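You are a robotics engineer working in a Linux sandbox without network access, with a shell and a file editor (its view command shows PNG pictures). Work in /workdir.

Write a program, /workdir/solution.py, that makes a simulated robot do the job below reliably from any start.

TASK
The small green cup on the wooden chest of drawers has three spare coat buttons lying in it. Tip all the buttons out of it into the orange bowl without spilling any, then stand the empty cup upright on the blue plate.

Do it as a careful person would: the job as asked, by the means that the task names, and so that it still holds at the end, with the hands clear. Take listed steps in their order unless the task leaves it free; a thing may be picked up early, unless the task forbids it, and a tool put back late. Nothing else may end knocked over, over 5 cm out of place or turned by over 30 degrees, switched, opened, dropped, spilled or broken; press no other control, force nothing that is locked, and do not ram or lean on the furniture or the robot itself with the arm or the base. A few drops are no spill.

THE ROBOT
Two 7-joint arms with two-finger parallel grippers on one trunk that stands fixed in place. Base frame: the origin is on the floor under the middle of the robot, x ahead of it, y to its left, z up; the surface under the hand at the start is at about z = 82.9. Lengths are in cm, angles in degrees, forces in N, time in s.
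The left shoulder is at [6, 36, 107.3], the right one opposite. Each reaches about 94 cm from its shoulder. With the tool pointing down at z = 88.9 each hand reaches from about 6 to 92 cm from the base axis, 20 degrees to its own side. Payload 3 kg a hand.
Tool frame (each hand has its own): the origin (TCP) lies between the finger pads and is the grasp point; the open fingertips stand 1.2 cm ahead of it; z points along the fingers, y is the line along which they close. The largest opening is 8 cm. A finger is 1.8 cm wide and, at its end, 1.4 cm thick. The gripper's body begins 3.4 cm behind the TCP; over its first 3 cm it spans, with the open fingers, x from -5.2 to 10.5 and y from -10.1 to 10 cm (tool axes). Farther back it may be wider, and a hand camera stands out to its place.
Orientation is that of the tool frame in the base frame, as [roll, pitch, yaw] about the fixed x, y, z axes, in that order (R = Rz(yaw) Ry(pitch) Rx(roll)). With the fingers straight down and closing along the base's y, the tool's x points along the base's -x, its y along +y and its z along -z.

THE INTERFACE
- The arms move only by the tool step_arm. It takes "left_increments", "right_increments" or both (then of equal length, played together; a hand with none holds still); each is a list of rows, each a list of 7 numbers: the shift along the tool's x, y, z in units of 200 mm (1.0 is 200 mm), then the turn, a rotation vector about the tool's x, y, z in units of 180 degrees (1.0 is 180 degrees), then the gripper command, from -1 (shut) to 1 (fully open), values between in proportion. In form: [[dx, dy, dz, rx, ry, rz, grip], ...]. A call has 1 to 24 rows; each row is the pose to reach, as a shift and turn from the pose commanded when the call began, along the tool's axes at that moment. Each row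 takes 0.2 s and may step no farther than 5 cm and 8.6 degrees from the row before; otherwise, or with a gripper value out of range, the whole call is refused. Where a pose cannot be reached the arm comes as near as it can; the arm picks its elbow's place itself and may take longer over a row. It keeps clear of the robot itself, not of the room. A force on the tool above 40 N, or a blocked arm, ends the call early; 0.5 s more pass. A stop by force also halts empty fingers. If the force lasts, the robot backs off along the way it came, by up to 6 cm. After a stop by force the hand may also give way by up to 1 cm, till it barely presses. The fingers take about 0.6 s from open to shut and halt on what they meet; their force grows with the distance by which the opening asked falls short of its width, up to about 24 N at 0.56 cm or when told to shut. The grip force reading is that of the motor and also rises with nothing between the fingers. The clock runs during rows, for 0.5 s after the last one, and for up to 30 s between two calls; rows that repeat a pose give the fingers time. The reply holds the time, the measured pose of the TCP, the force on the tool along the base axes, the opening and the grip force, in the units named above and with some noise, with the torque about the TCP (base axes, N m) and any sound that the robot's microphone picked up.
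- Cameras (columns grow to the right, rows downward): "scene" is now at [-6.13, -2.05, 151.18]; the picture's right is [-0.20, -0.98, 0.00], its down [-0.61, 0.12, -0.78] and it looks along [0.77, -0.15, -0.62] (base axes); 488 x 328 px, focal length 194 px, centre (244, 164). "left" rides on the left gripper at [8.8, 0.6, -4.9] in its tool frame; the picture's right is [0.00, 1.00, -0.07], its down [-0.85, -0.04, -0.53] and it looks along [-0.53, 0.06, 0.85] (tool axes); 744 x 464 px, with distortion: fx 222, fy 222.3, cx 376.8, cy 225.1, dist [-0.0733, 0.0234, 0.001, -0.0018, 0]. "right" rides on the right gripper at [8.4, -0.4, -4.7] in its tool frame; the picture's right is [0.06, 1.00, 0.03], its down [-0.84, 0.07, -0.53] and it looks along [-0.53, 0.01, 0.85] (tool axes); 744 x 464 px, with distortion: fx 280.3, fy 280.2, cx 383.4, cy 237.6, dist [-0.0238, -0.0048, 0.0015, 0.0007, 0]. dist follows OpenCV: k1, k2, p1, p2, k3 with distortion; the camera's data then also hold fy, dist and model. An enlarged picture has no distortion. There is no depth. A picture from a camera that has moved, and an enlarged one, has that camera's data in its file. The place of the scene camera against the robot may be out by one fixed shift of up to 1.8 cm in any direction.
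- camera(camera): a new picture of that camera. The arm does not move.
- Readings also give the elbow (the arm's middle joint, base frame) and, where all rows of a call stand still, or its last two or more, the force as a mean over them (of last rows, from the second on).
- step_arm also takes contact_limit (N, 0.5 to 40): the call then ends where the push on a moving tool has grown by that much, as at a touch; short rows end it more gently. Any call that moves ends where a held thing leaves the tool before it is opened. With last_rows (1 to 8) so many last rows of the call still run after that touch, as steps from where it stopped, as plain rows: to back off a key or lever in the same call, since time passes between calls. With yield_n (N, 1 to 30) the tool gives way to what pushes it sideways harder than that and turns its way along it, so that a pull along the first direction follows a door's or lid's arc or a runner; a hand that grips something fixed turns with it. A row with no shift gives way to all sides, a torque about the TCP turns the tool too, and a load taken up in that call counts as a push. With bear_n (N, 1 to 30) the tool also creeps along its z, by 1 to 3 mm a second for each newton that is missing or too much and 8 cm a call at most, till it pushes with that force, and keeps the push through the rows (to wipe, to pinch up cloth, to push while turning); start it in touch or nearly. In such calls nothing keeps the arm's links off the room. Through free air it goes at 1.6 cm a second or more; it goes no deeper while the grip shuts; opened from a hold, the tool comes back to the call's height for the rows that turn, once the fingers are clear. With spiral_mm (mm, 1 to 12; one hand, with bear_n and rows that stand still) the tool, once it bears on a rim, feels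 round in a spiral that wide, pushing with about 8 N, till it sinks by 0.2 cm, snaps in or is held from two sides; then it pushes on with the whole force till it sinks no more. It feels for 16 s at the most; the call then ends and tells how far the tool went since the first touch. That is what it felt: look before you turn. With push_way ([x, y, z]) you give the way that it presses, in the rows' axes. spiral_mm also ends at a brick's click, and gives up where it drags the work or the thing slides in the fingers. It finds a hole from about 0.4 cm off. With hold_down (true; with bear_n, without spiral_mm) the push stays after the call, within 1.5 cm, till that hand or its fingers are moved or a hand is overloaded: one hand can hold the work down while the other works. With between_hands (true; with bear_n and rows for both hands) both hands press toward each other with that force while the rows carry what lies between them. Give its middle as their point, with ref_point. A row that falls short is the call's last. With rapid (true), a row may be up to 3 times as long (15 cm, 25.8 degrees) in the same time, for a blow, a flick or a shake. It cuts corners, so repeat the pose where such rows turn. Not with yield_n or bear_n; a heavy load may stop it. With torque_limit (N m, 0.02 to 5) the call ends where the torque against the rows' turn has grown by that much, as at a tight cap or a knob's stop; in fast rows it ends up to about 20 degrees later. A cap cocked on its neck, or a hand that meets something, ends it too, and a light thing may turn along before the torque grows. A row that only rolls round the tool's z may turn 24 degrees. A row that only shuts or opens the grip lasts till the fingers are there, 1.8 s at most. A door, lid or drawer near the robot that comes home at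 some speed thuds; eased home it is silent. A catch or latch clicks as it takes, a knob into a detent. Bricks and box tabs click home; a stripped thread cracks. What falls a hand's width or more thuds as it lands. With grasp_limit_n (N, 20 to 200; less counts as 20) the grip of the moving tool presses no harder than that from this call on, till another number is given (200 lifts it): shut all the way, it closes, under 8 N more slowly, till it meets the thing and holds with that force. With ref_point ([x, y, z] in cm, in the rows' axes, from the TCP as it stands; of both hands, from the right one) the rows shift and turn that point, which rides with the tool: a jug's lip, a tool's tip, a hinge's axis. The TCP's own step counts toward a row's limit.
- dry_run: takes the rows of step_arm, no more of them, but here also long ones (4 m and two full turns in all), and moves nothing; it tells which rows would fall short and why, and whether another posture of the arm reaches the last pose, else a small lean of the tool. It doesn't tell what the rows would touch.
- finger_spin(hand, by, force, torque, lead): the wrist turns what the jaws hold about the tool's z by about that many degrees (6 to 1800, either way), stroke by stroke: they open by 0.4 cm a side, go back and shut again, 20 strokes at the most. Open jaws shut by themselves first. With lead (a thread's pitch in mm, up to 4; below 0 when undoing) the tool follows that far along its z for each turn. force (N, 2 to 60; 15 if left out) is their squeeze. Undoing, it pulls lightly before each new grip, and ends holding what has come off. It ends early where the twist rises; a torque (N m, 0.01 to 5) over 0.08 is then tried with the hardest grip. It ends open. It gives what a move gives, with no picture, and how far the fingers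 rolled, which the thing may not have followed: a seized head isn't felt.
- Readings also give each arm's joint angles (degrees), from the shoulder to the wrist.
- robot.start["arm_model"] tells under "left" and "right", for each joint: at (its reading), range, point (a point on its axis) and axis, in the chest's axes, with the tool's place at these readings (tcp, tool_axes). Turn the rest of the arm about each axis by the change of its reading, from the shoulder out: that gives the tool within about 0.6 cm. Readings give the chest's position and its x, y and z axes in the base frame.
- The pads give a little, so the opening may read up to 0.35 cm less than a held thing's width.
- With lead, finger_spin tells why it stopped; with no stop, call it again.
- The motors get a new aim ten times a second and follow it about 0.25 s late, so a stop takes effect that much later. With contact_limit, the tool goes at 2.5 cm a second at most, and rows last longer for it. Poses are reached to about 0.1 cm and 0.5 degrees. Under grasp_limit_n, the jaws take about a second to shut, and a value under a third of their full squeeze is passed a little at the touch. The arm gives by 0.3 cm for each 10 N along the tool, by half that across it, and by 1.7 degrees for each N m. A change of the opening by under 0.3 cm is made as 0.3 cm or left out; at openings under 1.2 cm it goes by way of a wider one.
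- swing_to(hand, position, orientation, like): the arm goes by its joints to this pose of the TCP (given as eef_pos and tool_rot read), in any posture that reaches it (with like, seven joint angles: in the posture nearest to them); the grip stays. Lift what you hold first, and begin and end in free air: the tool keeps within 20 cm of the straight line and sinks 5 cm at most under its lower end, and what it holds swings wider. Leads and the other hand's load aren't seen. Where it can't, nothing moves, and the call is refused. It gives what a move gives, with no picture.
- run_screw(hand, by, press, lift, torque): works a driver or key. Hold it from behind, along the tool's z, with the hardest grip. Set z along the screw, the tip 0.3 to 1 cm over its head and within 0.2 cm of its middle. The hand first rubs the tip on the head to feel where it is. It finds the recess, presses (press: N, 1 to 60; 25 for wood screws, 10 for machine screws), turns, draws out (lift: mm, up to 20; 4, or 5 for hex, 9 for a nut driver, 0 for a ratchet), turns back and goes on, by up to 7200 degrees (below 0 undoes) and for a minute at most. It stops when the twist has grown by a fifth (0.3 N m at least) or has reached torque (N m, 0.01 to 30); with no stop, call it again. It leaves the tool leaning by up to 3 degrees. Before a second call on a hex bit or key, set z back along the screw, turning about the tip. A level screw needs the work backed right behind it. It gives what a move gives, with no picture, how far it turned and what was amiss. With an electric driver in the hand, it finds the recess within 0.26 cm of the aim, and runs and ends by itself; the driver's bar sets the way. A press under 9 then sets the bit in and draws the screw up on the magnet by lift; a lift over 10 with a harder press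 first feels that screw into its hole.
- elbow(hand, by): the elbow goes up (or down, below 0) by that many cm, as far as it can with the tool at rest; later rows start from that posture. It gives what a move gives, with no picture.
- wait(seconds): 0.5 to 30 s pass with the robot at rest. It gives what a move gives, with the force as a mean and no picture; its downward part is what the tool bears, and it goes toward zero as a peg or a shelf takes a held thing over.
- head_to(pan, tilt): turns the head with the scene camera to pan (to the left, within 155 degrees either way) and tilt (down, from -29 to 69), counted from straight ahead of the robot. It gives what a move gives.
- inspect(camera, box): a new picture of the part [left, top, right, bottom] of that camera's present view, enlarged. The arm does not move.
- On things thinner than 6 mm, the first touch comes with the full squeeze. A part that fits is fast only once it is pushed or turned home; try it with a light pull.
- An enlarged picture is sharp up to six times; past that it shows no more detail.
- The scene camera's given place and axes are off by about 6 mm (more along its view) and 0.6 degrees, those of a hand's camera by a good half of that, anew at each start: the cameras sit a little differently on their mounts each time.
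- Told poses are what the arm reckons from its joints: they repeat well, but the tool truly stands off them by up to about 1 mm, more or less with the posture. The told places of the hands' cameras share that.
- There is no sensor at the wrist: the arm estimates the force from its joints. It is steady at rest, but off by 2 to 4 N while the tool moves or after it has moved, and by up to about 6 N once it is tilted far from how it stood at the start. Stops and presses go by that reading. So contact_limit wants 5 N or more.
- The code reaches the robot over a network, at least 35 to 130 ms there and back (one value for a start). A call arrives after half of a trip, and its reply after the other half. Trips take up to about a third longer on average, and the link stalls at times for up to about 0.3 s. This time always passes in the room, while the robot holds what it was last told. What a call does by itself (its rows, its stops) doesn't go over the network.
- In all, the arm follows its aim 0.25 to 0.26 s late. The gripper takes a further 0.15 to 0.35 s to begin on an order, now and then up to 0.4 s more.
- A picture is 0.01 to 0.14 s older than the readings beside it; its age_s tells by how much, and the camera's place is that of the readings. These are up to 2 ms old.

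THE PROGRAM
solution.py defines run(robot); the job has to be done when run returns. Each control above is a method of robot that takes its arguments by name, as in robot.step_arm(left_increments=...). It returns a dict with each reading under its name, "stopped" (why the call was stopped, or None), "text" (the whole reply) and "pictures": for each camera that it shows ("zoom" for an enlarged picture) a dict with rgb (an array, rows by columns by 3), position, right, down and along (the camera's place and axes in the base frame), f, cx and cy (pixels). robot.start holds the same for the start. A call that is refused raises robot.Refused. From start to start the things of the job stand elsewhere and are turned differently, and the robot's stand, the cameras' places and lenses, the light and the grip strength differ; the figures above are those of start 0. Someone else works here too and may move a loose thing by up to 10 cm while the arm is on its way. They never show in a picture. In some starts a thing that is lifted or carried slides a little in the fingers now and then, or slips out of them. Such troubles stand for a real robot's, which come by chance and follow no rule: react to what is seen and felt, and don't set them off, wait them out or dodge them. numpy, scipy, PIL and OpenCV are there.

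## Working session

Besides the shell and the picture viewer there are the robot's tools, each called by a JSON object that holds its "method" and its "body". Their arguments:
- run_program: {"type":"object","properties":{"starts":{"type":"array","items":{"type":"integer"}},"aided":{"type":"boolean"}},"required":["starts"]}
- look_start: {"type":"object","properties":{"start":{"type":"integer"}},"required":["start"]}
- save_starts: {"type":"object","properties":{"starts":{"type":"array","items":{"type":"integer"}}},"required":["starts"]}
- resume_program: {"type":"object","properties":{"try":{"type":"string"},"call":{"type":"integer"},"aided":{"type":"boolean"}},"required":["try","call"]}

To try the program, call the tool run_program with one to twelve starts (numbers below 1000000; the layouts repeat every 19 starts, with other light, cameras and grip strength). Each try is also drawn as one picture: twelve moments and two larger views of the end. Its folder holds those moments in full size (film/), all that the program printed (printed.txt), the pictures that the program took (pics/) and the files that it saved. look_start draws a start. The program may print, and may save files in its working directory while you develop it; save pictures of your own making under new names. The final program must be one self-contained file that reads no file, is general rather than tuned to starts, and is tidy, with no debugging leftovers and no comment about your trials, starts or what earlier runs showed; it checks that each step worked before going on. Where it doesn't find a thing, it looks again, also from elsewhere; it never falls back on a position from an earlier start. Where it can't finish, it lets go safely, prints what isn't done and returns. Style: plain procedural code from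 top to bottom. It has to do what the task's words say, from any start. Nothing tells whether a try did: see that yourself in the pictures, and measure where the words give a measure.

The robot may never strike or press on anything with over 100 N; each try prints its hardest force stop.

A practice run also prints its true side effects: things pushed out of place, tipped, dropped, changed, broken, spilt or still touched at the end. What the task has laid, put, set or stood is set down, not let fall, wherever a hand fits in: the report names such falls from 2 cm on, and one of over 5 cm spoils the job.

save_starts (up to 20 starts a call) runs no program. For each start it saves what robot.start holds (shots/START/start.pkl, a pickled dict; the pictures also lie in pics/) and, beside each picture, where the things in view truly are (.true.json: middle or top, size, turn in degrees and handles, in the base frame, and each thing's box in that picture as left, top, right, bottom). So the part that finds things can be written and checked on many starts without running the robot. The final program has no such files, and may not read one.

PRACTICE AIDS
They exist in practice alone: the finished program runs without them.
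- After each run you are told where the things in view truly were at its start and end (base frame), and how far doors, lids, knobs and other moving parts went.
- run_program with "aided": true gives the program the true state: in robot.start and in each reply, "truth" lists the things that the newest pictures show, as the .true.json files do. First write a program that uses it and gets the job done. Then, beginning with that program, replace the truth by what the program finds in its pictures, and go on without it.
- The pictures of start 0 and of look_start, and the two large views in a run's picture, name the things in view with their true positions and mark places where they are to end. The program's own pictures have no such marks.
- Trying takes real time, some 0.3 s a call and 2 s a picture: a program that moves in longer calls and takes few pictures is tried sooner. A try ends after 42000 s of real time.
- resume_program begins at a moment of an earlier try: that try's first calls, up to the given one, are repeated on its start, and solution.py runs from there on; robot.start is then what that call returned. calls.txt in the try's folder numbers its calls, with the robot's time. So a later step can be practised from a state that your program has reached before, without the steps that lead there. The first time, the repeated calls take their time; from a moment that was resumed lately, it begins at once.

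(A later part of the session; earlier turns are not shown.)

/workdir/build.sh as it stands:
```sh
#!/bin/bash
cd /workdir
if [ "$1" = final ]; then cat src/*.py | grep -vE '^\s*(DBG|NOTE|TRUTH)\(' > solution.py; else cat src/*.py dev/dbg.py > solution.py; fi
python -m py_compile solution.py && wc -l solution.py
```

{"method": "run_program", "body": {"starts": [6045,6025,6064,6058,6007,6016,6004,6033,6009,6029,6041,6049], "aided": true}}

```text
start 6045: the program ran to its end; ended at 146 s after 109 calls; force stops 0; side effects: none; picture: runs/028_start6045/film.png
truly, at the start (base frame, cm): cup middle [82.3, 13.4, 84.8], turned 86.0 degrees; muesli bowl middle [80.7, -1.5, 84.6], turned -98.0 degrees; side plate middle [86.2, -23.0, 82.7], turned -15.0 degrees; hall table lamp middle [91.7, -50.2, 114.1], turned 159.0 degrees; earphone case middle [66.0, 36.2, 82.5], turned 175.0 degrees; hand cream bottle middle [74.6, 34.5, 86.2], turned -160.0 degrees
truly, at the end (base frame, cm): cup middle [88.3, -22.8, 85.3], turned 2.0 degrees; muesli bowl middle [80.7, -1.5, 84.6], turned -98.0 degrees; coat button middle [81.1, -3.8, 82.4], turned 86.0 degrees; side plate middle [86.2, -23.0, 82.7], turned -15.0 degrees; earphone case middle [66.0, 36.2, 82.5], turned 175.0 degrees
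truly, parts that move: top left pine drawer slides from 0 (shut) to 314 (open) mm: 0 at the start, 0 to 0 on the way, 0 at the end; top right pine drawer slides from 0 (shut) to 314 (open) mm: 47.6 at the start, 47.6 to 47.6 on the way, 47.6 at the end
Done: all 3 buttons lie in the bowl.
Done: the cup stands upright on the plate.

start 6025: the program ran to its end; ended at 88 s after 72 calls; force stops 0; side effects: none; picture: runs/028_start6025/film.png
truly, at the start (base frame, cm): cup middle [71.9, -29.1, 85.2], turned 140.0 degrees; muesli bowl middle [73.8, -53.2, 85.0], turned -46.0 degrees; side plate middle [53.0, -67.0, 83.1], turned -107.0 degrees
truly, at the end (base frame, cm): cup middle [53.0, -65.5, 85.7], turned 42.0 degrees; muesli bowl middle [73.8, -53.2, 85.0], turned -46.0 degrees; coat button middle [72.8, -53.4, 82.8], turned 13.0 degrees; coat button middle [74.0, -55.5, 82.8], turned -75.0 degrees; coat button middle [75.6, -51.7, 82.8], turned -108.0 degrees; side plate middle [53.0, -67.0, 83.1], turned -107.0 degrees
truly, parts that move: top left pine drawer slides from 0 (shut) to 314 (open) mm: 0 at the start, 0 to 0 on the way, 0 at the end; top right pine drawer slides from 0 (shut) to 314 (open) mm: 0 at the start, 0 to 0 on the way, 0 at the end
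Done: all 3 buttons lie in the bowl.
Done: the cup stands upright on the plate.

start 6064: the program ran to its end; ended at 155 s after 108 calls; force stops 0; side effects: none; picture: runs/028_start6064/film.png
truly, at the start (base frame, cm): cup middle [82.3, 13.4, 84.8], turned 86.0 degrees; muesli bowl middle [80.7, -1.6, 84.6], turned -98.0 degrees; side plate middle [86.2, -23.1, 82.7], turned -15.0 degrees; hall table lamp middle [91.7, -50.2, 114.1], turned 159.0 degrees; earphone case middle [66.0, 36.1, 82.5], turned 175.0 degrees; hand cream bottle middle [74.6, 34.4, 86.2], turned -160.0 degrees
truly, at the end (base frame, cm): cup middle [86.1, -21.2, 85.3], turned 93.0 degrees; muesli bowl middle [80.7, -1.6, 84.6], turned -98.0 degrees; coat button middle [82.3, -0.1, 82.7], turned 114.0 degrees; coat button middle [82.2, -3.2, 82.4], turned -96.0 degrees; side plate middle [86.2, -23.1, 82.7], turned -15.0 degrees
truly, parts that move: top left pine drawer slides from 0 (shut) to 314 (open) mm: 0 at the start, 0 to 0 on the way, 0 at the end; top right pine drawer slides from 0 (shut) to 314 (open) mm: 47.6 at the start, 47.6 to 47.6 on the way, 47.6 at the end
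Done: all 3 buttons lie in the bowl.
Done: the cup stands upright on the plate.

start 6058: the program ran to its end; ended at 289 s after 199 calls; force stops 0; side effects: none; picture: runs/028_start6058/film.png
truly, at the start (base frame, cm): cup middle [85.9, 36.0, 85.2], turned 117.0 degrees; muesli bowl middle [78.1, 11.1, 85.0], turned -131.0 degrees; side plate middle [87.0, -24.6, 83.1], turned -21.0 degrees; hand cream bottle middle [74.5, 27.4, 86.9], turned 140.0 degrees; earphone case middle [71.3, 42.4, 85.4], turned 110.0 degrees
truly, at the end (base frame, cm): cup middle [85.4, -23.8, 85.7], turned 150.0 degrees; muesli bowl middle [78.1, 11.1, 85.0], turned -131.0 degrees; coat button middle [75.7, 11.3, 83.1], turned -12.0 degrees; coat button middle [77.8, 9.6, 82.8], turned 10.0 degrees; coat button middle [76.5, 12.9, 82.8], turned 59.0 degrees; side plate middle [87.0, -24.6, 83.1], turned -21.0 degrees; earphone case middle [71.3, 42.4, 85.4], turned 110.0 degrees
truly, parts that move: top left pine drawer slides from 0 (shut) to 314 (open) mm: 45 at the start, 45 to 45 on the way, 45 at the end; top right pine drawer slides from 0 (shut) to 314 (open) mm: 38.2 at the start, 38.2 to 38.2 on the way, 38.2 at the end
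Trouble: the cup is not between the fingers
Trouble: the cup has slid in the fingers
Trouble: the cup has slid in the fingers
Done: all 3 buttons lie in the bowl.
Done: the cup stands upright on the plate.

start 6007: the program ran to its end; ended at 201 s after 135 calls; force stops 0; side effects: none; picture: runs/028_start6007/film.png
truly, at the start (base frame, cm): cup middle [82.3, 13.4, 84.8], turned 86.0 degrees; muesli bowl middle [80.7, -1.5, 84.6], turned -98.0 degrees; coat button middle [82.2, 11.6, 83.4], turned 66.0 degrees; side plate middle [86.2, -23.0, 82.7], turned -15.0 degrees; hall table lamp middle [91.7, -50.2, 114.1], turned 159.0 degrees; hand cream bottle middle [74.6, 34.5, 86.2], turned -160.0 degrees; earphone case middle [66.0, 36.2, 82.5], turned 175.0 degrees
truly, at the end (base frame, cm): cup middle [87.8, -22.6, 85.3], turned -12.0 degrees; muesli bowl middle [80.7, -1.5, 84.6], turned -98.0 degrees; coat button middle [82.9, -0.7, 82.4], turned 36.0 degrees; coat button middle [82.2, -3.4, 82.4], turned -46.0 degrees; side plate middle [86.2, -23.0, 82.7], turned -15.0 degrees; earphone case middle [66.0, 36.2, 82.5], turned 175.0 degrees
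truly, parts that move: top left pine drawer slides from 0 (shut) to 314 (open) mm: 0 at the start, 0 to 0 on the way, 0 at the end; top right pine drawer slides from 0 (shut) to 314 (open) mm: 47.6 at the start, 47.6 to 47.6 on the way, 47.6 at the end
Trouble: the cup has slid in the fingers
Done: all 3 buttons lie in the bowl.
Done: the cup stands upright on the plate.

start 6016: the program ran to its end; ended at 106 s after 77 calls; force stops 0; side effects: none; picture: runs/028_start6016/film.png
truly, at the start (base frame, cm): cup middle [75.9, 4.2, 85.3], turned 106.0 degrees; muesli bowl middle [91.6, -17.2, 85.1], turned 174.0 degrees; coat button middle [76.5, 2.4, 83.9], turned 86.0 degrees; side plate middle [61.8, -24.7, 83.1], turned 81.0 degrees; hall table lamp middle [74.4, -64.4, 114.6], turned -164.0 degrees; hand cream bottle middle [75.6, 18.8, 87.2], turned 120.0 degrees
truly, at the end (base frame, cm): cup middle [61.1, -25.3, 85.8], turned -167.0 degrees; muesli bowl middle [91.6, -17.2, 85.1], turned 174.0 degrees; coat button middle [93.9, -16.4, 82.9], turned 2.0 degrees; side plate middle [61.8, -24.7, 83.1], turned 81.0 degrees; hall table lamp middle [74.4, -64.4, 114.6], turned -164.0 degrees
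truly, parts that move: top left pine drawer slides from 0 (shut) to 314 (open) mm: 0 at the start, 0 to 0 on the way, 0 at the end; top right pine drawer slides from 0 (shut) to 314 (open) mm: 0 at the start, 0 to 0 on the way, 0 at the end
Done: all 3 buttons lie in the bowl.
Done: the cup stands upright on the plate.

start 6004: the program ran to its end; ended at 108 s after 79 calls; force stops 0; side effects: none; picture: runs/028_start6004/film.png
truly, at the start (base frame, cm): cup middle [75.7, 4.4, 86.2], turned -82.0 degrees; muesli bowl middle [88.8, -8.9, 86.0], turned -175.0 degrees; side plate middle [65.9, -26.2, 84.0], turned -33.0 degrees; hand cream bottle middle [70.3, 21.9, 88.2], turned 121.0 degrees; earphone case middle [66.1, 30.8, 84.0], turned 153.0 degrees
truly, at the end (base frame, cm): cup middle [66.0, -24.7, 86.7], turned 120.0 degrees; muesli bowl middle [88.8, -8.9, 86.0], turned -175.0 degrees; coat button middle [86.6, -10.0, 83.7], turned 54.0 degrees; side plate middle [65.9, -26.2, 84.0], turned -33.0 degrees
truly, parts that move: top left pine drawer slides from 0 (shut) to 314 (open) mm: 0 at the start, 0 to 0 on the way, 0 at the end; top right pine drawer slides from 0 (shut) to 314 (open) mm: 0 at the start, 0 to 0 on the way, 0 at the end
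Done: all 3 buttons lie in the bowl.
Done: the cup stands upright on the plate.

start 6033: the program ran to its end; ended at 108 s after 77 calls; force stops 0; side effects: none; picture: runs/028_start6033/film.png
truly, at the start (base frame, cm): cup middle [73.0, 17.3, 86.4], turned -128.0 degrees; muesli bowl middle [61.5, 0.3, 86.2], turned -128.0 degrees; coat button middle [74.1, 18.7, 85.0], turned -148.0 degrees; side plate middle [78.0, -23.9, 84.3], turned 96.0 degrees; hand cream bottle middle [67.0, 25.2, 88.2], turned -174.0 degrees; earphone case middle [65.7, 35.9, 86.6], turned 127.0 degrees; cordless phone middle [93.9, 21.9, 97.9], turned -92.0 degrees
truly, at the end (base frame, cm): cup middle [76.5, -26.3, 86.9], turned -136.0 degrees; muesli bowl middle [61.5, 0.3, 86.2], turned -128.0 degrees; coat button middle [60.2, 2.4, 84.0], turned -103.0 degrees; coat button middle [59.2, 0.2, 84.0], turned -84.0 degrees; coat button middle [62.6, 0.1, 84.0], turned -36.0 degrees; side plate middle [78.0, -23.9, 84.3], turned 96.0 degrees; earphone case middle [65.7, 35.9, 86.6], turned 127.0 degrees; hand cream bottle middle [67.0, 25.2, 88.2], turned -174.0 degrees
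truly, parts that move: top left pine drawer slides from 0 (shut) to 314 (open) mm: 0 at the start, 0 to 0 on the way, 0 at the end; top right pine drawer slides from 0 (shut) to 314 (open) mm: 57 at the start, 57 to 57 on the way, 57 at the end
Done: all 3 buttons lie in the bowl.
Done: the cup stands upright on the plate.

start 6009: the program ran to its end; ended at 110 s after 84 calls; force stops 0; side effects: none; picture: runs/028_start6009/film.png
truly, at the start (base frame, cm): cup middle [68.3, 13.2, 85.3], turned -3.0 degrees; muesli bowl middle [54.2, -5.1, 85.1], turned 130.0 degrees; coat button middle [66.4, 13.3, 83.9], turned -23.0 degrees; side plate middle [87.2, -12.1, 83.1], turned -126.0 degrees; cordless phone middle [65.7, 25.7, 95.7], turned -46.0 degrees; hand cream bottle middle [42.9, 7.8, 86.7], turned -126.0 degrees; phone charger middle [66.3, 26.2, 90.0], turned -46.0 degrees
truly, at the end (base frame, cm): cup middle [87.1, -14.7, 85.8], turned -74.0 degrees; muesli bowl middle [54.2, -5.1, 85.1], turned 130.0 degrees; coat button middle [55.2, -7.2, 82.9], turned 102.0 degrees; coat button middle [52.5, -4.9, 83.2], turned 152.0 degrees; side plate middle [87.2, -12.1, 83.1], turned -126.0 degrees; cordless phone middle [65.7, 25.7, 95.7], turned -46.0 degrees; earphone case middle [33.2, 13.6, 83.0], turned 164.0 degrees; hand cream bottle middle [42.9, 7.8, 86.7], turned -126.0 degrees; travel adapter middle [56.6, 34.2, 83.1], turned -173.0 degrees
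truly, parts that move: top left pine drawer slides from 0 (shut) to 314 (open) mm: 44.2 at the start, 44.2 to 44.2 on the way, 44.2 at the end; top right pine drawer slides from 0 (shut) to 314 (open) mm: 0 at the start, 0 to 0 on the way, 0 at the end
Done: all 3 buttons lie in the bowl.
Done: the cup stands upright on the plate.

start 6029: the program ran to its end; ended at 126 s after 101 calls; force stops 0; side effects: none; picture: runs/028_start6029/film.png
truly, at the start (base frame, cm): cup middle [81.6, 7.0, 86.4], turned 22.0 degrees; muesli bowl middle [62.4, -23.1, 86.2], turned 170.0 degrees; side plate middle [86.7, -30.0, 84.2], turned -51.0 degrees; hall table lamp middle [83.5, -64.5, 115.6], turned 178.0 degrees
truly, at the end (base frame, cm): cup middle [88.3, -30.8, 86.9], turned 0.0 degrees; muesli bowl middle [62.4, -23.1, 86.2], turned 170.0 degrees; coat button middle [63.3, -21.0, 83.9], turned -40.0 degrees; coat button middle [61.0, -21.4, 83.9], turned 59.0 degrees; coat button middle [61.0, -21.2, 84.4], turned 48.0 degrees; side plate middle [86.7, -30.0, 84.2], turned -51.0 degrees
truly, parts that move: top left pine drawer slides from 0 (shut) to 314 (open) mm: 0 at the start, 0 to 0 on the way, 0 at the end; top right pine drawer slides from 0 (shut) to 314 (open) mm: 0 at the start, 0 to 0 on the way, 0 at the end
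Not sure: the cup was tipped out, but only 2 of 3 buttons can be told apart in the bowl.
Done: the cup stands upright on the plate.

start 6041: the program ran to its end; ended at 161 s after 118 calls; force stops 0; side effects: none; picture: runs/028_start6041/film.png
truly, at the start (base frame, cm): cup middle [75.0, 19.6, 86.0], turned 103.0 degrees; muesli bowl middle [84.2, 3.0, 85.8], turned -160.0 degrees; side plate middle [77.4, -22.8, 83.9], turned 107.0 degrees; hall table lamp middle [79.0, -51.7, 115.3], turned -158.0 degrees; hand cream bottle middle [66.2, 30.0, 87.9], turned 161.0 degrees; earphone case middle [60.8, 36.2, 84.8], turned 180.0 degrees
truly, at the end (base frame, cm): cup middle [79.5, -22.7, 86.5], turned 1.0 degrees; muesli bowl middle [84.2, 3.0, 85.8], turned -160.0 degrees; coat button middle [81.9, 2.7, 83.6], turned 70.0 degrees; coat button middle [86.3, 2.3, 83.6], turned -92.0 degrees; coat button middle [83.9, 5.2, 83.6], turned 140.0 degrees; side plate middle [77.4, -22.8, 83.9], turned 107.0 degrees; hall table lamp middle [79.0, -51.7, 115.3], turned -158.0 degrees; earphone case middle [60.8, 36.2, 84.8], turned 180.0 degrees; hand cream bottle middle [66.2, 30.0, 87.9], turned 161.0 degrees
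truly, parts that move: top left pine drawer slides from 0 (shut) to 314 (open) mm: 0 at the start, 0 to 0 on the way, 0 at the end; top right pine drawer slides from 0 (shut) to 314 (open) mm: 41 at the start, 41 to 41 on the way, 41 at the end
Done: all 3 buttons lie in the bowl.
Done: the cup stands upright on the plate.

start 6049: the program ran to its end; ended at 147 s after 108 calls; force stops 0; side effects: none; picture: runs/028_start6049/film.png
truly, at the start (base frame, cm): cup middle [76.8, 28.1, 86.0], turned -101.0 degrees; muesli bowl middle [67.4, 3.2, 85.8], turned -168.0 degrees; coat button middle [77.1, 30.0, 84.6], turned -121.0 degrees; side plate middle [81.1, -17.7, 83.8], turned -99.0 degrees; hand cream bottle middle [74.1, 39.9, 87.6], turned -169.0 degrees; cordless phone middle [95.8, 32.8, 96.1], turned -87.0 degrees; earphone case middle [65.8, 43.5, 83.7], turned -159.0 degrees; hall table lamp middle [91.9, -42.4, 115.3], turned -168.0 degrees
truly, at the end (base frame, cm): cup middle [79.5, -17.6, 86.5], turned -165.0 degrees; muesli bowl middle [67.4, 3.2, 85.8], turned -168.0 degrees; coat button middle [69.8, 3.7, 83.6], turned 146.0 degrees; coat button middle [68.4, 2.6, 83.9], turned -20.0 degrees; coat button middle [68.1, 1.0, 83.9], turned 138.0 degrees; side plate middle [81.1, -17.7, 83.8], turned -99.0 degrees; earphone case middle [65.8, 43.5, 83.7], turned -159.0 degrees
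truly, parts that move: top left pine drawer slides from 0 (shut) to 314 (open) mm: 0 at the start, 0 to 0 on the way, 0 at the end; top right pine drawer slides from 0 (shut) to 314 (open) mm: 0 at the start, 0 to 0 on the way, 0 at the end
Done: all 3 buttons lie in the bowl.
Done: the cup stands upright on the plate.
```

```bash
cd /workdir && python dev/summ.py 028; cat dev/show.py; grep -n "inspect" runs/028_start6029/log.txt
```

```text
028_start6004 dq 5.0 
    R y52.5 l43.0 c8.86 hov[-0.16 -0.13 0.38] s0.09 s0.12 recheck bowl scene 0.0 0.48 5.69 <buttons 3> s0.1 touch0.5 <buttons 3>
028_start6007 dq 4.0 
    L y-157.5 l20.0 c9.91 hov[0. 0.17 0.18] s-0.03 s0.01 touch-0.07 
    R y-30.0 l43.0 c6.31 hov[-0.34 0.19 0.67] s-1.57 <Trouble: the cup has slid in the fingers> s-1.58 touch0.22 
    R y-22.5 l43.0 c7.37 hov[-0.23 0.26 0.54] s0.04 s0.09 thud108 <buttons 3> recheck plate left 0.0 0.21 3.1 s0.11 touch0.58 <buttons 3>
028_start6009 dq 9.0 
    R y-232.5 l43.0 c9.8 hov[-0.04 0.06 0. ] s0.03 s0. recheck bowl scene 0.28 0.71 2.55 <FOUND AGAIN bowl [ 0.63 -0.31  0.  ]> s0.03 thud101 <buttons 3> s-0.03 touch0.5 <buttons 3>
028_start6016 dq 4.0 
    R y-15.0 l43.0 c9.26 hov[-0.04 0.29 0.16] s0.08 s0.02 <buttons 3> s0.17 touch0.52 <buttons 3>
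028_start6025 dq 4.0 
    R y-30.0 l43.0 c6.5 hov[-0.09 0.23 -0.01] s0.11 s0.13 thud124 thud130 <buttons 3> recheck plate left 0.0 0.31 3.86 s0.17 touch0.52 <buttons 3>
028_start6029 dq 6.0 
    R y45.0 l43.0 c8.75 hov[ 0.13 0.22 -0.06] s-0.01 s0.04 <buttons 2> s0.05 <buttons 2> s0.08 touch0.58 <buttons 2> <Not sure: the cup was tipped out, but only 2 of 3 buttons can be told apart in the bowl.>
028_start6033 dq 6.0 
    R y-157.5 l43.0 c12.0 hov[ 0. -0.07 0.09] s0.16 s0.15 <buttons 3> s0.24 touch0.54 <buttons 3>
028_start6041 dq 6.0 
    L y-180.0 l43.0 c11.34 hov[-0.02 0. 0.21] s0.05 s0.1 <buttons 3> s0.04 touch-0.01 <buttons 3> 
    R y-225.0 l-50.0 c1.0 hov[ 0.02 -0.11 0.58] s-0.66 s-0.3 touch0.26 <buttons 3>
028_start6045 dq 4.0 
    L y-135.0 l43.0 c10.66 hov[0.13 0.19 0. ] s0.1 s0.08 thud104 thud109 <buttons 3> s0.04 touch0.08 <buttons 3> 
    R y-225.0 l-50.0 c2.43 hov[0.06 0.05 0.38] s-0.05 recheck plate left 0.0 0.31 3.2 s-0.6 touch-0.1 <buttons 3>
028_start6049 dq 7.0 
    L y-7.5 l0.0 c12.52 hov[-0.17 -0.02 0.28] s-0.01 s-0.03 touch-0.07 
    R y-225.0 l43.0 c8.33 hov[-0.61 -0.09 0.37] s-0. s0.04 recheck bowl scene 0.0 0.44 4.03 thud102 <buttons 3> s0.1 touch0.57 <buttons 3>
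028_start6058 dq 4.0 
    L y-52.5 l20.0 c15.33 hov[ 0.01 0.25 -0.34] s0. <<stopped (left hand): the held thing left the tool; the commanded pose is now the>> <Trouble: the cup is not between the fingers> 
    L y-165.0 l43.0 c13.76 hov[-0.51 0.08 0.31] s0.06 s0.06 <buttons 3> s-0.15 touch0.07 <buttons 3> 
    R y-30.0 l-20.0 c1.86 hov[-0.32 0.01 0.06] s-1.89 <Trouble: the cup has slid in the fingers> s-1.91 touch0.07 <buttons 3> 
    R y-187.5 l20.0 c1.85 hov[-0.28 0.05 0.32] s-1.16 <Trouble: the cup has slid in the fingers> s-1.16 touch0.11 <buttons 3> 
    R y-157.5 l20.0 c1.92 hov[-0.24 0.12 0.26] s0.01 s0.06 touch0.56 <buttons 3>
028_start6064 dq 5.0 
    L y-172.5 l20.0 c9.44 hov[-0.15 -0.13 0.2 ] s-0.05 s-0.02 touch-0.03 
    R y-45.0 l43.0 c5.71 hov[-0.22 0.08 0.68] s0.11 s0.14 <buttons 3> s0.05 touch0.52 <buttons 3>
from load import *
ims=[];L=[];C={}
for a in sys.argv[2:]:
    r,ks=a.split(':'); d=run_pics(r)
    for k in ks.split(','): ims.append(d['pics'][int(k)]['pic']['rgb']); L.append(r+' '+k)
c=int(sys.argv[1]); w=min(744,1488//c); mont(ims,c,w,w*464//744,labels=L)
19:      pic 6 inspect left ['survey', 'attempt']
81:      pic 14 inspect right ['count_arrivals', 'pour']
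127:      pic 19 inspect right ['count_arrivals', 'pour']
158:      pic 28 inspect right ['count_arrivals', 'survey']
162:      pic 30 inspect right ['survey', 'attempt']
```

```bash
cd /workdir && ./build.sh final && cp solution.py /tmp/solution_v2.py && grep -nE "DBG|NOTE|TRUTH|truth|open\(|pickle" solution.py; awk 'length>120' solution.py | wc -l; python -m pyflakes solution.py 2>&1 | head; grep -n "#" solution.py | grep -v -- "-----"
```

```text
1196 solution.py
0
python3.13: No module named pyflakes
24:ROUGH_TOP = 83.0    # first guess at the height of the chest's top, which is then measured
25:ROUGH_SIZE = {"cup": (3.1, 6.5), "bowl": (6.6, 6.1), "plate": (9.5, 2.2)}    # radius, height
26:PLATE_FLOOR = 0.8   # height of the plate's well
29:ROUNDS = 12         # how often the cup may be taken
31:LEANS = (0, 20, -20, -35, 43, -50)    # of the tool; above 0 its camera is on the lower side
33:TILTS = (142, 155)  # how far the cup is tipped at first, and if a button is still missing then
34:PAD = 0.3           # the middle of the finger pads lies this far ahead of the TCP
35:HOVER = 6.0         # the open fingers wait this far above a grasp
36:LIFT = 2.0          # the grasp is checked at this height
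37:EXTRA_PICK = 3.0    # cost of taking the cup once more, in the units of strain()
344:            if share > best[0] + 0.12:    # a later, tighter outline may be the rim's inner edge
503:    if depth.max() > 5.5:    # the wide black foot of a table lamp, whose shade the map cannot show
637:        costs[:, :-1][np.minimum.accumulate(easing[:, :-1], axis=1)] = 0    # a tight place may be left
```

{"method": "run_program", "body": {"starts": [7000,7001,7002,7003,7004,7005,7006,7007,7008,7009,7010,7011]}}

```text
start 7000: the program ran to its end; ended at 151 s after 102 calls; force stops 0; side effects: none; picture: runs/029_start7000/film.png
truly, at the start (base frame, cm): cup middle [79.0, 19.9, 84.8], turned -173.0 degrees; muesli bowl middle [64.2, 8.2, 84.6], turned -159.0 degrees; side plate middle [85.3, -19.3, 82.7], turned -92.0 degrees; hand cream bottle middle [69.9, 27.3, 86.6], turned -160.0 degrees
truly, at the end (base frame, cm): cup middle [86.8, -18.7, 85.3], turned 1.0 degrees; muesli bowl middle [64.2, 8.2, 84.6], turned -159.0 degrees; coat button middle [65.9, 9.3, 82.4], turned -57.0 degrees; coat button middle [65.3, 6.3, 82.4], turned 15.0 degrees; coat button middle [63.0, 10.2, 82.4], turned -45.0 degrees; side plate middle [85.3, -19.3, 82.7], turned -92.0 degrees; earphone case middle [63.3, 41.7, 82.5], turned 1.0 degrees; hand cream bottle middle [69.9, 27.3, 86.6], turned -160.0 degrees
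truly, parts that move: top left pine drawer slides from 0 (shut) to 314 (open) mm: 0 at the start, 0 to 0 on the way, 0 at the end; top right pine drawer slides from 0 (shut) to 314 (open) mm: 0 at the start, 0 to 0 on the way, 0 at the end
Done: all 3 buttons lie in the bowl.
Done: the cup stands upright on the plate.

start 7001: the program ran to its end; ended at 137 s after 101 calls; force stops 0; side effects: none; picture: runs/029_start7001/film.png
truly, at the start (base frame, cm): cup middle [90.5, 22.1, 86.4], turned -38.0 degrees; muesli bowl middle [63.1, 16.2, 86.2], turned 40.0 degrees; side plate middle [69.3, -11.3, 84.3], turned 89.0 degrees; hand cream bottle middle [70.8, 41.6, 88.6], turned -152.0 degrees; earphone case middle [59.7, 37.4, 85.3], turned -160.0 degrees; cordless phone middle [93.5, 35.2, 98.1], turned -83.0 degrees
truly, at the end (base frame, cm): cup middle [70.6, -11.7, 86.9], turned -79.0 degrees; muesli bowl middle [63.1, 16.2, 86.2], turned 40.0 degrees; coat button middle [61.4, 14.6, 84.0], turned 11.0 degrees; coat button middle [65.3, 16.7, 84.0], turned -58.0 degrees; coat button middle [62.9, 16.6, 84.0], turned -134.0 degrees; side plate middle [69.3, -11.3, 84.3], turned 89.0 degrees; earphone case middle [59.7, 37.4, 85.3], turned -160.0 degrees; hand cream bottle middle [70.8, 41.6, 88.6], turned -152.0 degrees
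truly, parts that move: top left pine drawer slides from 0 (shut) to 314 (open) mm: 0 at the start, 0 to 0 on the way, 0 at the end; top right pine drawer slides from 0 (shut) to 314 (open) mm: 0 at the start, 0 to 0 on the way, 0 at the end
Done: all 3 buttons lie in the bowl.
Done: the cup stands upright on the plate.

start 7002: the program ran to its end; ended at 106 s after 76 calls; force stops 0; side effects: none; picture: runs/029_start7002/film.png
truly, at the start (base frame, cm): cup middle [73.0, 17.3, 86.4], turned -128.0 degrees; muesli bowl middle [61.5, 0.3, 86.2], turned -128.0 degrees; side plate middle [78.0, -23.9, 84.3], turned 96.0 degrees; hand cream bottle middle [67.0, 25.2, 88.2], turned -174.0 degrees; earphone case middle [65.7, 35.9, 86.6], turned 127.0 degrees
truly, at the end (base frame, cm): cup middle [78.1, -26.3, 86.9], turned -92.0 degrees; muesli bowl middle [61.5, 0.3, 86.2], turned -128.0 degrees; coat button middle [60.1, 1.6, 84.0], turned 113.0 degrees; coat button middle [59.5, -0.8, 84.0], turned 30.0 degrees; coat button middle [61.2, 0.8, 84.4], turned 10.0 degrees; side plate middle [78.0, -23.9, 84.3], turned 96.0 degrees; earphone case middle [65.7, 35.9, 86.6], turned 127.0 degrees; hand cream bottle middle [67.0, 25.2, 88.2], turned -174.0 degrees
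truly, parts that move: top left pine drawer slides from 0 (shut) to 314 (open) mm: 0 at the start, 0 to 0 on the way, 0 at the end; top right pine drawer slides from 0 (shut) to 314 (open) mm: 57 at the start, 57 to 57 on the way, 57 at the end
Done: all 3 buttons lie in the bowl.
Done: the cup stands upright on the plate.

start 7003: the program ran to its end; ended at 116 s after 80 calls; force stops 0; side effects: hall cup tipped; picture: runs/029_start7003/film.png
truly, at the start (base frame, cm): cup middle [69.0, 14.9, 85.4], turned 79.0 degrees; muesli bowl middle [92.7, -3.9, 85.2], turned -40.0 degrees; coat button middle [68.6, 13.0, 84.0], turned 59.0 degrees; side plate middle [70.6, -30.2, 83.3], turned -45.0 degrees; hand cream bottle middle [71.3, 25.0, 87.4], turned -133.0 degrees; hall table lamp middle [90.0, -58.0, 114.7], turned 178.0 degrees
truly, at the end (base frame, cm): cup middle [65.9, 18.5, 84.5], turned 37.0 degrees; muesli bowl middle [92.7, -3.9, 85.2], turned -40.0 degrees; side plate middle [70.6, -30.2, 83.3], turned -45.0 degrees
truly, parts that move: top left pine drawer slides from 0 (shut) to 314 (open) mm: 0 at the start, 0 to 0 on the way, 0 at the end; top right pine drawer slides from 0 (shut) to 314 (open) mm: 0 at the start, 0 to 0 on the way, 0 at the end
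Trouble: the cup is not between the fingers
Trouble: no upright cup shows where it was seen before
Trouble: no upright cup shows where it was seen before
Trouble: no upright cup shows where it was seen before
Not done: the buttons have not been tipped into the bowl.
Not done: standing the cup on the plate.

start 7004: the program ran to its end; ended at 115 s after 83 calls; force stops 0; side effects: none; picture: runs/029_start7004/film.png
truly, at the start (base frame, cm): cup middle [75.9, 4.2, 85.3], turned 106.0 degrees; muesli bowl middle [91.6, -17.2, 85.1], turned 174.0 degrees; side plate middle [61.8, -24.7, 83.1], turned 81.0 degrees; hall table lamp middle [74.4, -64.4, 114.6], turned -164.0 degrees; hand cream bottle middle [75.6, 18.8, 87.2], turned 120.0 degrees; earphone case middle [68.1, 29.1, 83.0], turned 110.0 degrees
truly, at the end (base frame, cm): cup middle [60.7, -23.4, 85.8], turned 123.0 degrees; muesli bowl middle [91.6, -17.2, 85.1], turned 174.0 degrees; side plate middle [61.8, -24.7, 83.1], turned 81.0 degrees; hall table lamp middle [74.4, -64.4, 114.6], turned -164.0 degrees
truly, parts that move: top left pine drawer slides from 0 (shut) to 314 (open) mm: 0 at the start, 0 to 0 on the way, 0 at the end; top right pine drawer slides from 0 (shut) to 314 (open) mm: 0 at the start, 0 to 0 on the way, 0 at the end
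Done: all 3 buttons lie in the bowl.
Done: the cup stands upright on the plate.

start 7005: the program ran to its end; ended at 143 s after 105 calls; force stops 0; side effects: none; picture: runs/029_start7005/film.png
truly, at the start (base frame, cm): cup middle [81.0, 31.7, 85.5], turned -34.0 degrees; muesli bowl middle [70.7, 3.3, 85.3], turned 138.0 degrees; side plate middle [84.2, -18.2, 83.4], turned -154.0 degrees; hand cream bottle middle [62.6, 31.9, 87.0], turned 132.0 degrees
truly, at the end (base frame, cm): cup middle [85.4, -19.7, 86.0], turned -45.0 degrees; muesli bowl middle [70.7, 3.3, 85.3], turned 138.0 degrees; coat button middle [68.7, 4.0, 83.1], turned -66.0 degrees; coat button middle [70.9, -0.1, 83.5], turned -145.0 degrees; coat button middle [71.5, 2.2, 83.1], turned -73.0 degrees; side plate middle [84.2, -18.2, 83.4], turned -154.0 degrees; hand cream bottle middle [62.6, 31.9, 87.0], turned 132.0 degrees; earphone case middle [60.9, 39.5, 83.2], turned 160.0 degrees
truly, parts that move: top left pine drawer slides from 0 (shut) to 314 (open) mm: 0 at the start, 0 to 0 on the way, 0 at the end; top right pine drawer slides from 0 (shut) to 314 (open) mm: 0 at the start, 0 to 0 on the way, 0 at the end
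Done: all 3 buttons lie in the bowl.
Done: the cup stands upright on the plate.

start 7006: the program ran to its end; ended at 110 s after 78 calls; force stops 0; side effects: none; picture: runs/029_start7006/film.png
truly, at the start (base frame, cm): cup middle [68.4, 16.4, 85.0], turned 80.0 degrees; muesli bowl middle [87.6, -5.6, 84.8], turned -130.0 degrees; coat button middle [68.0, 14.6, 83.6], turned 60.0 degrees; side plate middle [70.1, -22.6, 82.8], turned -162.0 degrees
truly, at the end (base frame, cm): cup middle [69.9, -21.7, 85.5], turned 103.0 degrees; muesli bowl middle [87.6, -5.6, 84.8], turned -130.0 degrees; coat button middle [87.7, -7.1, 82.6], turned -11.0 degrees; coat button middle [85.9, -4.2, 82.6], turned 54.0 degrees; side plate middle [70.1, -22.6, 82.8], turned -162.0 degrees
truly, parts that move: top left pine drawer slides from 0 (shut) to 314 (open) mm: 39.1 at the start, 39.1 to 39.1 on the way, 39.1 at the end; top right pine drawer slides from 0 (shut) to 314 (open) mm: 0 at the start, 0 to 0 on the way, 0 at the end
Done: all 3 buttons lie in the bowl.
Done: the cup stands upright on the plate.

start 7007: the program ran to its end; ended at 216 s after 152 calls; force stops 0; side effects: none; picture: runs/029_start7007/film.png
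truly, at the start (base frame, cm): cup middle [81.2, 19.5, 85.5], turned 20.0 degrees; muesli bowl middle [77.8, 6.0, 85.3], turned -180.0 degrees; coat button middle [79.5, 18.8, 84.1], turned 0.0 degrees; side plate middle [89.6, -20.0, 83.4], turned 42.0 degrees; hand cream bottle middle [75.4, 35.1, 87.7], turned 151.0 degrees
truly, at the end (base frame, cm): cup middle [90.5, -19.1, 86.0], turned 59.0 degrees; muesli bowl middle [77.8, 6.0, 85.3], turned -180.0 degrees; coat button middle [76.2, 7.1, 83.1], turned -173.0 degrees; coat button middle [75.8, 4.6, 83.1], turned -77.0 degrees; coat button middle [80.0, 6.5, 83.1], turned 95.0 degrees; side plate middle [89.6, -20.0, 83.4], turned 42.0 degrees; earphone case middle [68.9, 40.7, 83.2], turned 114.0 degrees
truly, parts that move: top left pine drawer slides from 0 (shut) to 314 (open) mm: 0 at the start, 0 to 0 on the way, 0 at the end; top right pine drawer slides from 0 (shut) to 314 (open) mm: 0 at the start, 0 to 0 on the way, 0 at the end
Done: all 3 buttons lie in the bowl.
Done: the cup stands upright on the plate.

start 7008: the program ran to its end; ended at 160 s after 107 calls; force stops 0; side effects: none; picture: runs/029_start7008/film.png
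truly, at the start (base frame, cm): cup middle [85.9, 36.0, 85.2], turned 117.0 degrees; muesli bowl middle [78.1, 11.1, 85.0], turned -131.0 degrees; side plate middle [87.0, -24.6, 83.1], turned -21.0 degrees; hand cream bottle middle [74.5, 27.4, 86.9], turned 140.0 degrees; earphone case middle [71.3, 42.4, 85.4], turned 110.0 degrees
truly, at the end (base frame, cm): cup middle [87.8, -25.2, 85.7], turned -56.0 degrees; muesli bowl middle [78.1, 11.1, 85.0], turned -131.0 degrees; coat button middle [79.4, 11.0, 82.8], turned -96.0 degrees; coat button middle [76.1, 10.0, 82.8], turned 21.0 degrees; coat button middle [77.0, 12.4, 82.8], turned 134.0 degrees; side plate middle [87.0, -24.6, 83.1], turned -21.0 degrees; earphone case middle [71.3, 42.4, 85.4], turned 110.0 degrees
truly, parts that move: top left pine drawer slides from 0 (shut) to 314 (open) mm: 45 at the start, 45 to 45 on the way, 45 at the end; top right pine drawer slides from 0 (shut) to 314 (open) mm: 38.2 at the start, 38.2 to 38.2 on the way, 38.2 at the end
Done: all 3 buttons lie in the bowl.
Done: the cup stands upright on the plate.

start 7009: the program ran to its end; ended at 137 s after 99 calls; force stops 0; side effects: none; picture: runs/029_start7009/film.png
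truly, at the start (base frame, cm): cup middle [72.6, 30.3, 85.1], turned 168.0 degrees; muesli bowl middle [72.5, 7.3, 84.9], turned 62.0 degrees; side plate middle [72.9, -15.9, 82.9], turned -147.0 degrees
truly, at the end (base frame, cm): cup middle [71.9, -13.4, 85.6], turned 108.0 degrees; muesli bowl middle [72.5, 7.3, 84.9], turned 62.0 degrees; coat button middle [71.9, 6.5, 82.7], turned 131.0 degrees; coat button middle [73.9, 5.1, 82.8], turned 22.0 degrees; coat button middle [72.1, 5.3, 83.2], turned -121.0 degrees; side plate middle [72.9, -15.9, 82.9], turned -147.0 degrees; earphone case middle [63.0, 44.7, 82.8], turned -148.0 degrees
truly, parts that move: top left pine drawer slides from 0 (shut) to 314 (open) mm: 0 at the start, 0 to 0 on the way, 0 at the end; top right pine drawer slides from 0 (shut) to 314 (open) mm: 0 at the start, 0 to 0 on the way, 0 at the end
Done: all 3 buttons lie in the bowl.
Done: the cup stands upright on the plate.

start 7010: the program ran to its end; ended at 170 s after 129 calls; force stops 0; side effects: none; picture: runs/029_start7010/film.png
truly, at the start (base frame, cm): cup middle [75.0, 19.6, 86.0], turned 103.0 degrees; muesli bowl middle [84.2, 3.0, 85.8], turned -160.0 degrees; coat button middle [75.4, 17.8, 84.6], turned 83.0 degrees; side plate middle [77.4, -22.8, 83.9], turned 107.0 degrees; hand cream bottle middle [66.2, 30.0, 87.9], turned 161.0 degrees; hall table lamp middle [79.0, -51.7, 115.3], turned -158.0 degrees; earphone case middle [60.8, 36.2, 84.8], turned 180.0 degrees; cordless phone middle [93.6, 27.2, 96.3], turned -93.0 degrees
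truly, at the end (base frame, cm): cup middle [77.8, -22.2, 86.5], turned 59.0 degrees; muesli bowl middle [84.2, 3.0, 85.8], turned -160.0 degrees; coat button middle [84.0, 0.9, 83.6], turned -163.0 degrees; coat button middle [85.8, 3.0, 83.6], turned -109.0 degrees; coat button middle [85.0, 5.3, 83.6], turned 0.0 degrees; side plate middle [77.4, -22.8, 83.9], turned 107.0 degrees; hall table lamp middle [79.0, -51.7, 115.3], turned -158.0 degrees; earphone case middle [60.8, 36.2, 84.8], turned 180.0 degrees; hand cream bottle middle [66.2, 30.0, 87.9], turned 161.0 degrees
truly, parts that move: top left pine drawer slides from 0 (shut) to 314 (open) mm: 0 at the start, 0 to 0 on the way, 0 at the end; top right pine drawer slides from 0 (shut) to 314 (open) mm: 41 at the start, 41 to 41 on the way, 41 at the end
Done: all 3 buttons lie in the bowl.
Done: the cup stands upright on the plate.

start 7011: the program ran to its end; ended at 123 s after 87 calls; force stops 0; side effects: none; picture: runs/029_start7011/film.png
truly, at the start (base frame, cm): cup middle [75.7, 4.4, 86.2], turned -82.0 degrees; muesli bowl middle [88.8, -8.9, 86.0], turned -175.0 degrees; side plate middle [65.9, -26.2, 84.0], turned -33.0 degrees; hall table lamp middle [85.2, -55.0, 115.4], turned -149.0 degrees
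truly, at the end (base frame, cm): cup middle [66.8, -24.1, 86.7], turned 119.0 degrees; muesli bowl middle [88.8, -8.9, 86.0], turned -175.0 degrees; side plate middle [65.9, -26.2, 84.0], turned -33.0 degrees; earphone case middle [66.1, 30.8, 84.0], turned 153.0 degrees
truly, parts that move: top left pine drawer slides from 0 (shut) to 314 (open) mm: 0 at the start, 0 to 0 on the way, 0 at the end; top right pine drawer slides from 0 (shut) to 314 (open) mm: 0 at the start, 0 to 0 on the way, 0 at the end
Done: all 3 buttons lie in the bowl.
Done: the cup stands upright on the plate.
```

```bash
cd /workdir && cut -c1-230 runs/029_start7003/calls.txt | sed -n 1,45p; ls runs/029_start7003/pics | grep png | tr '\n' ' '
```

```text
1 0.1 s camera
2 0.2 s camera
3 0.3 s camera
4 5.3 s swing_to
5 8.1 s swing_to
6 8.2 s camera
7 11.5 s swing_to
8 14.7 s swing_to
9 16.9 s swing_to
10 17.0 s camera
11 19.0 s swing_to
12 20.7 s swing_to
13 22.3 s swing_to
14 23.7 s swing_to
15 24.6 s swing_to
16 27.4 s swing_to
17 27.5 s camera
18 27.6 s inspect
19 32.3 s swing_to
20 35.6 s swing_to
21 35.7 s camera
22 37.5 s step_arm
23 40.9 s step_arm
24 42.7 s step_arm
25 42.8 s camera
26 44.5 s step_arm
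27 44.6 s camera
28 46.3 s swing_to
29 48.7 s step_arm
30 51.8 s swing_to
31 51.9 s camera
32 52.1 s camera
33 52.2 s camera
34 56.1 s swing_to
35 56.2 s camera
36 58.0 s swing_to
37 59.8 s swing_to
38 60.8 s swing_to
39 60.9 s camera
40 62.8 s swing_to
41 64.5 s swing_to
42 66.0 s swing_to
43 67.5 s swing_to
44 68.4 s swing_to
45 70.4 s swing_to
000_left.png 000_right.png 000_scene.png 001_left.png 002_right.png 003_scene.png 007_right.png 012_right.png 021_left.png 022_zoom.png 026_right.png 031_right.png 033_right.png 039_left.png 040_right.png 041_scene.png 043_right.png 048_right.png 057_left.png 058_zoom.png 060_left.png 061_right.png 062_scene.png 064_right.png 069_right.png 078_left.png 079_zoom.png 081_left.png 082_right.png 083_scene.png 085_right.png 090_right.png 095_left.png 
```

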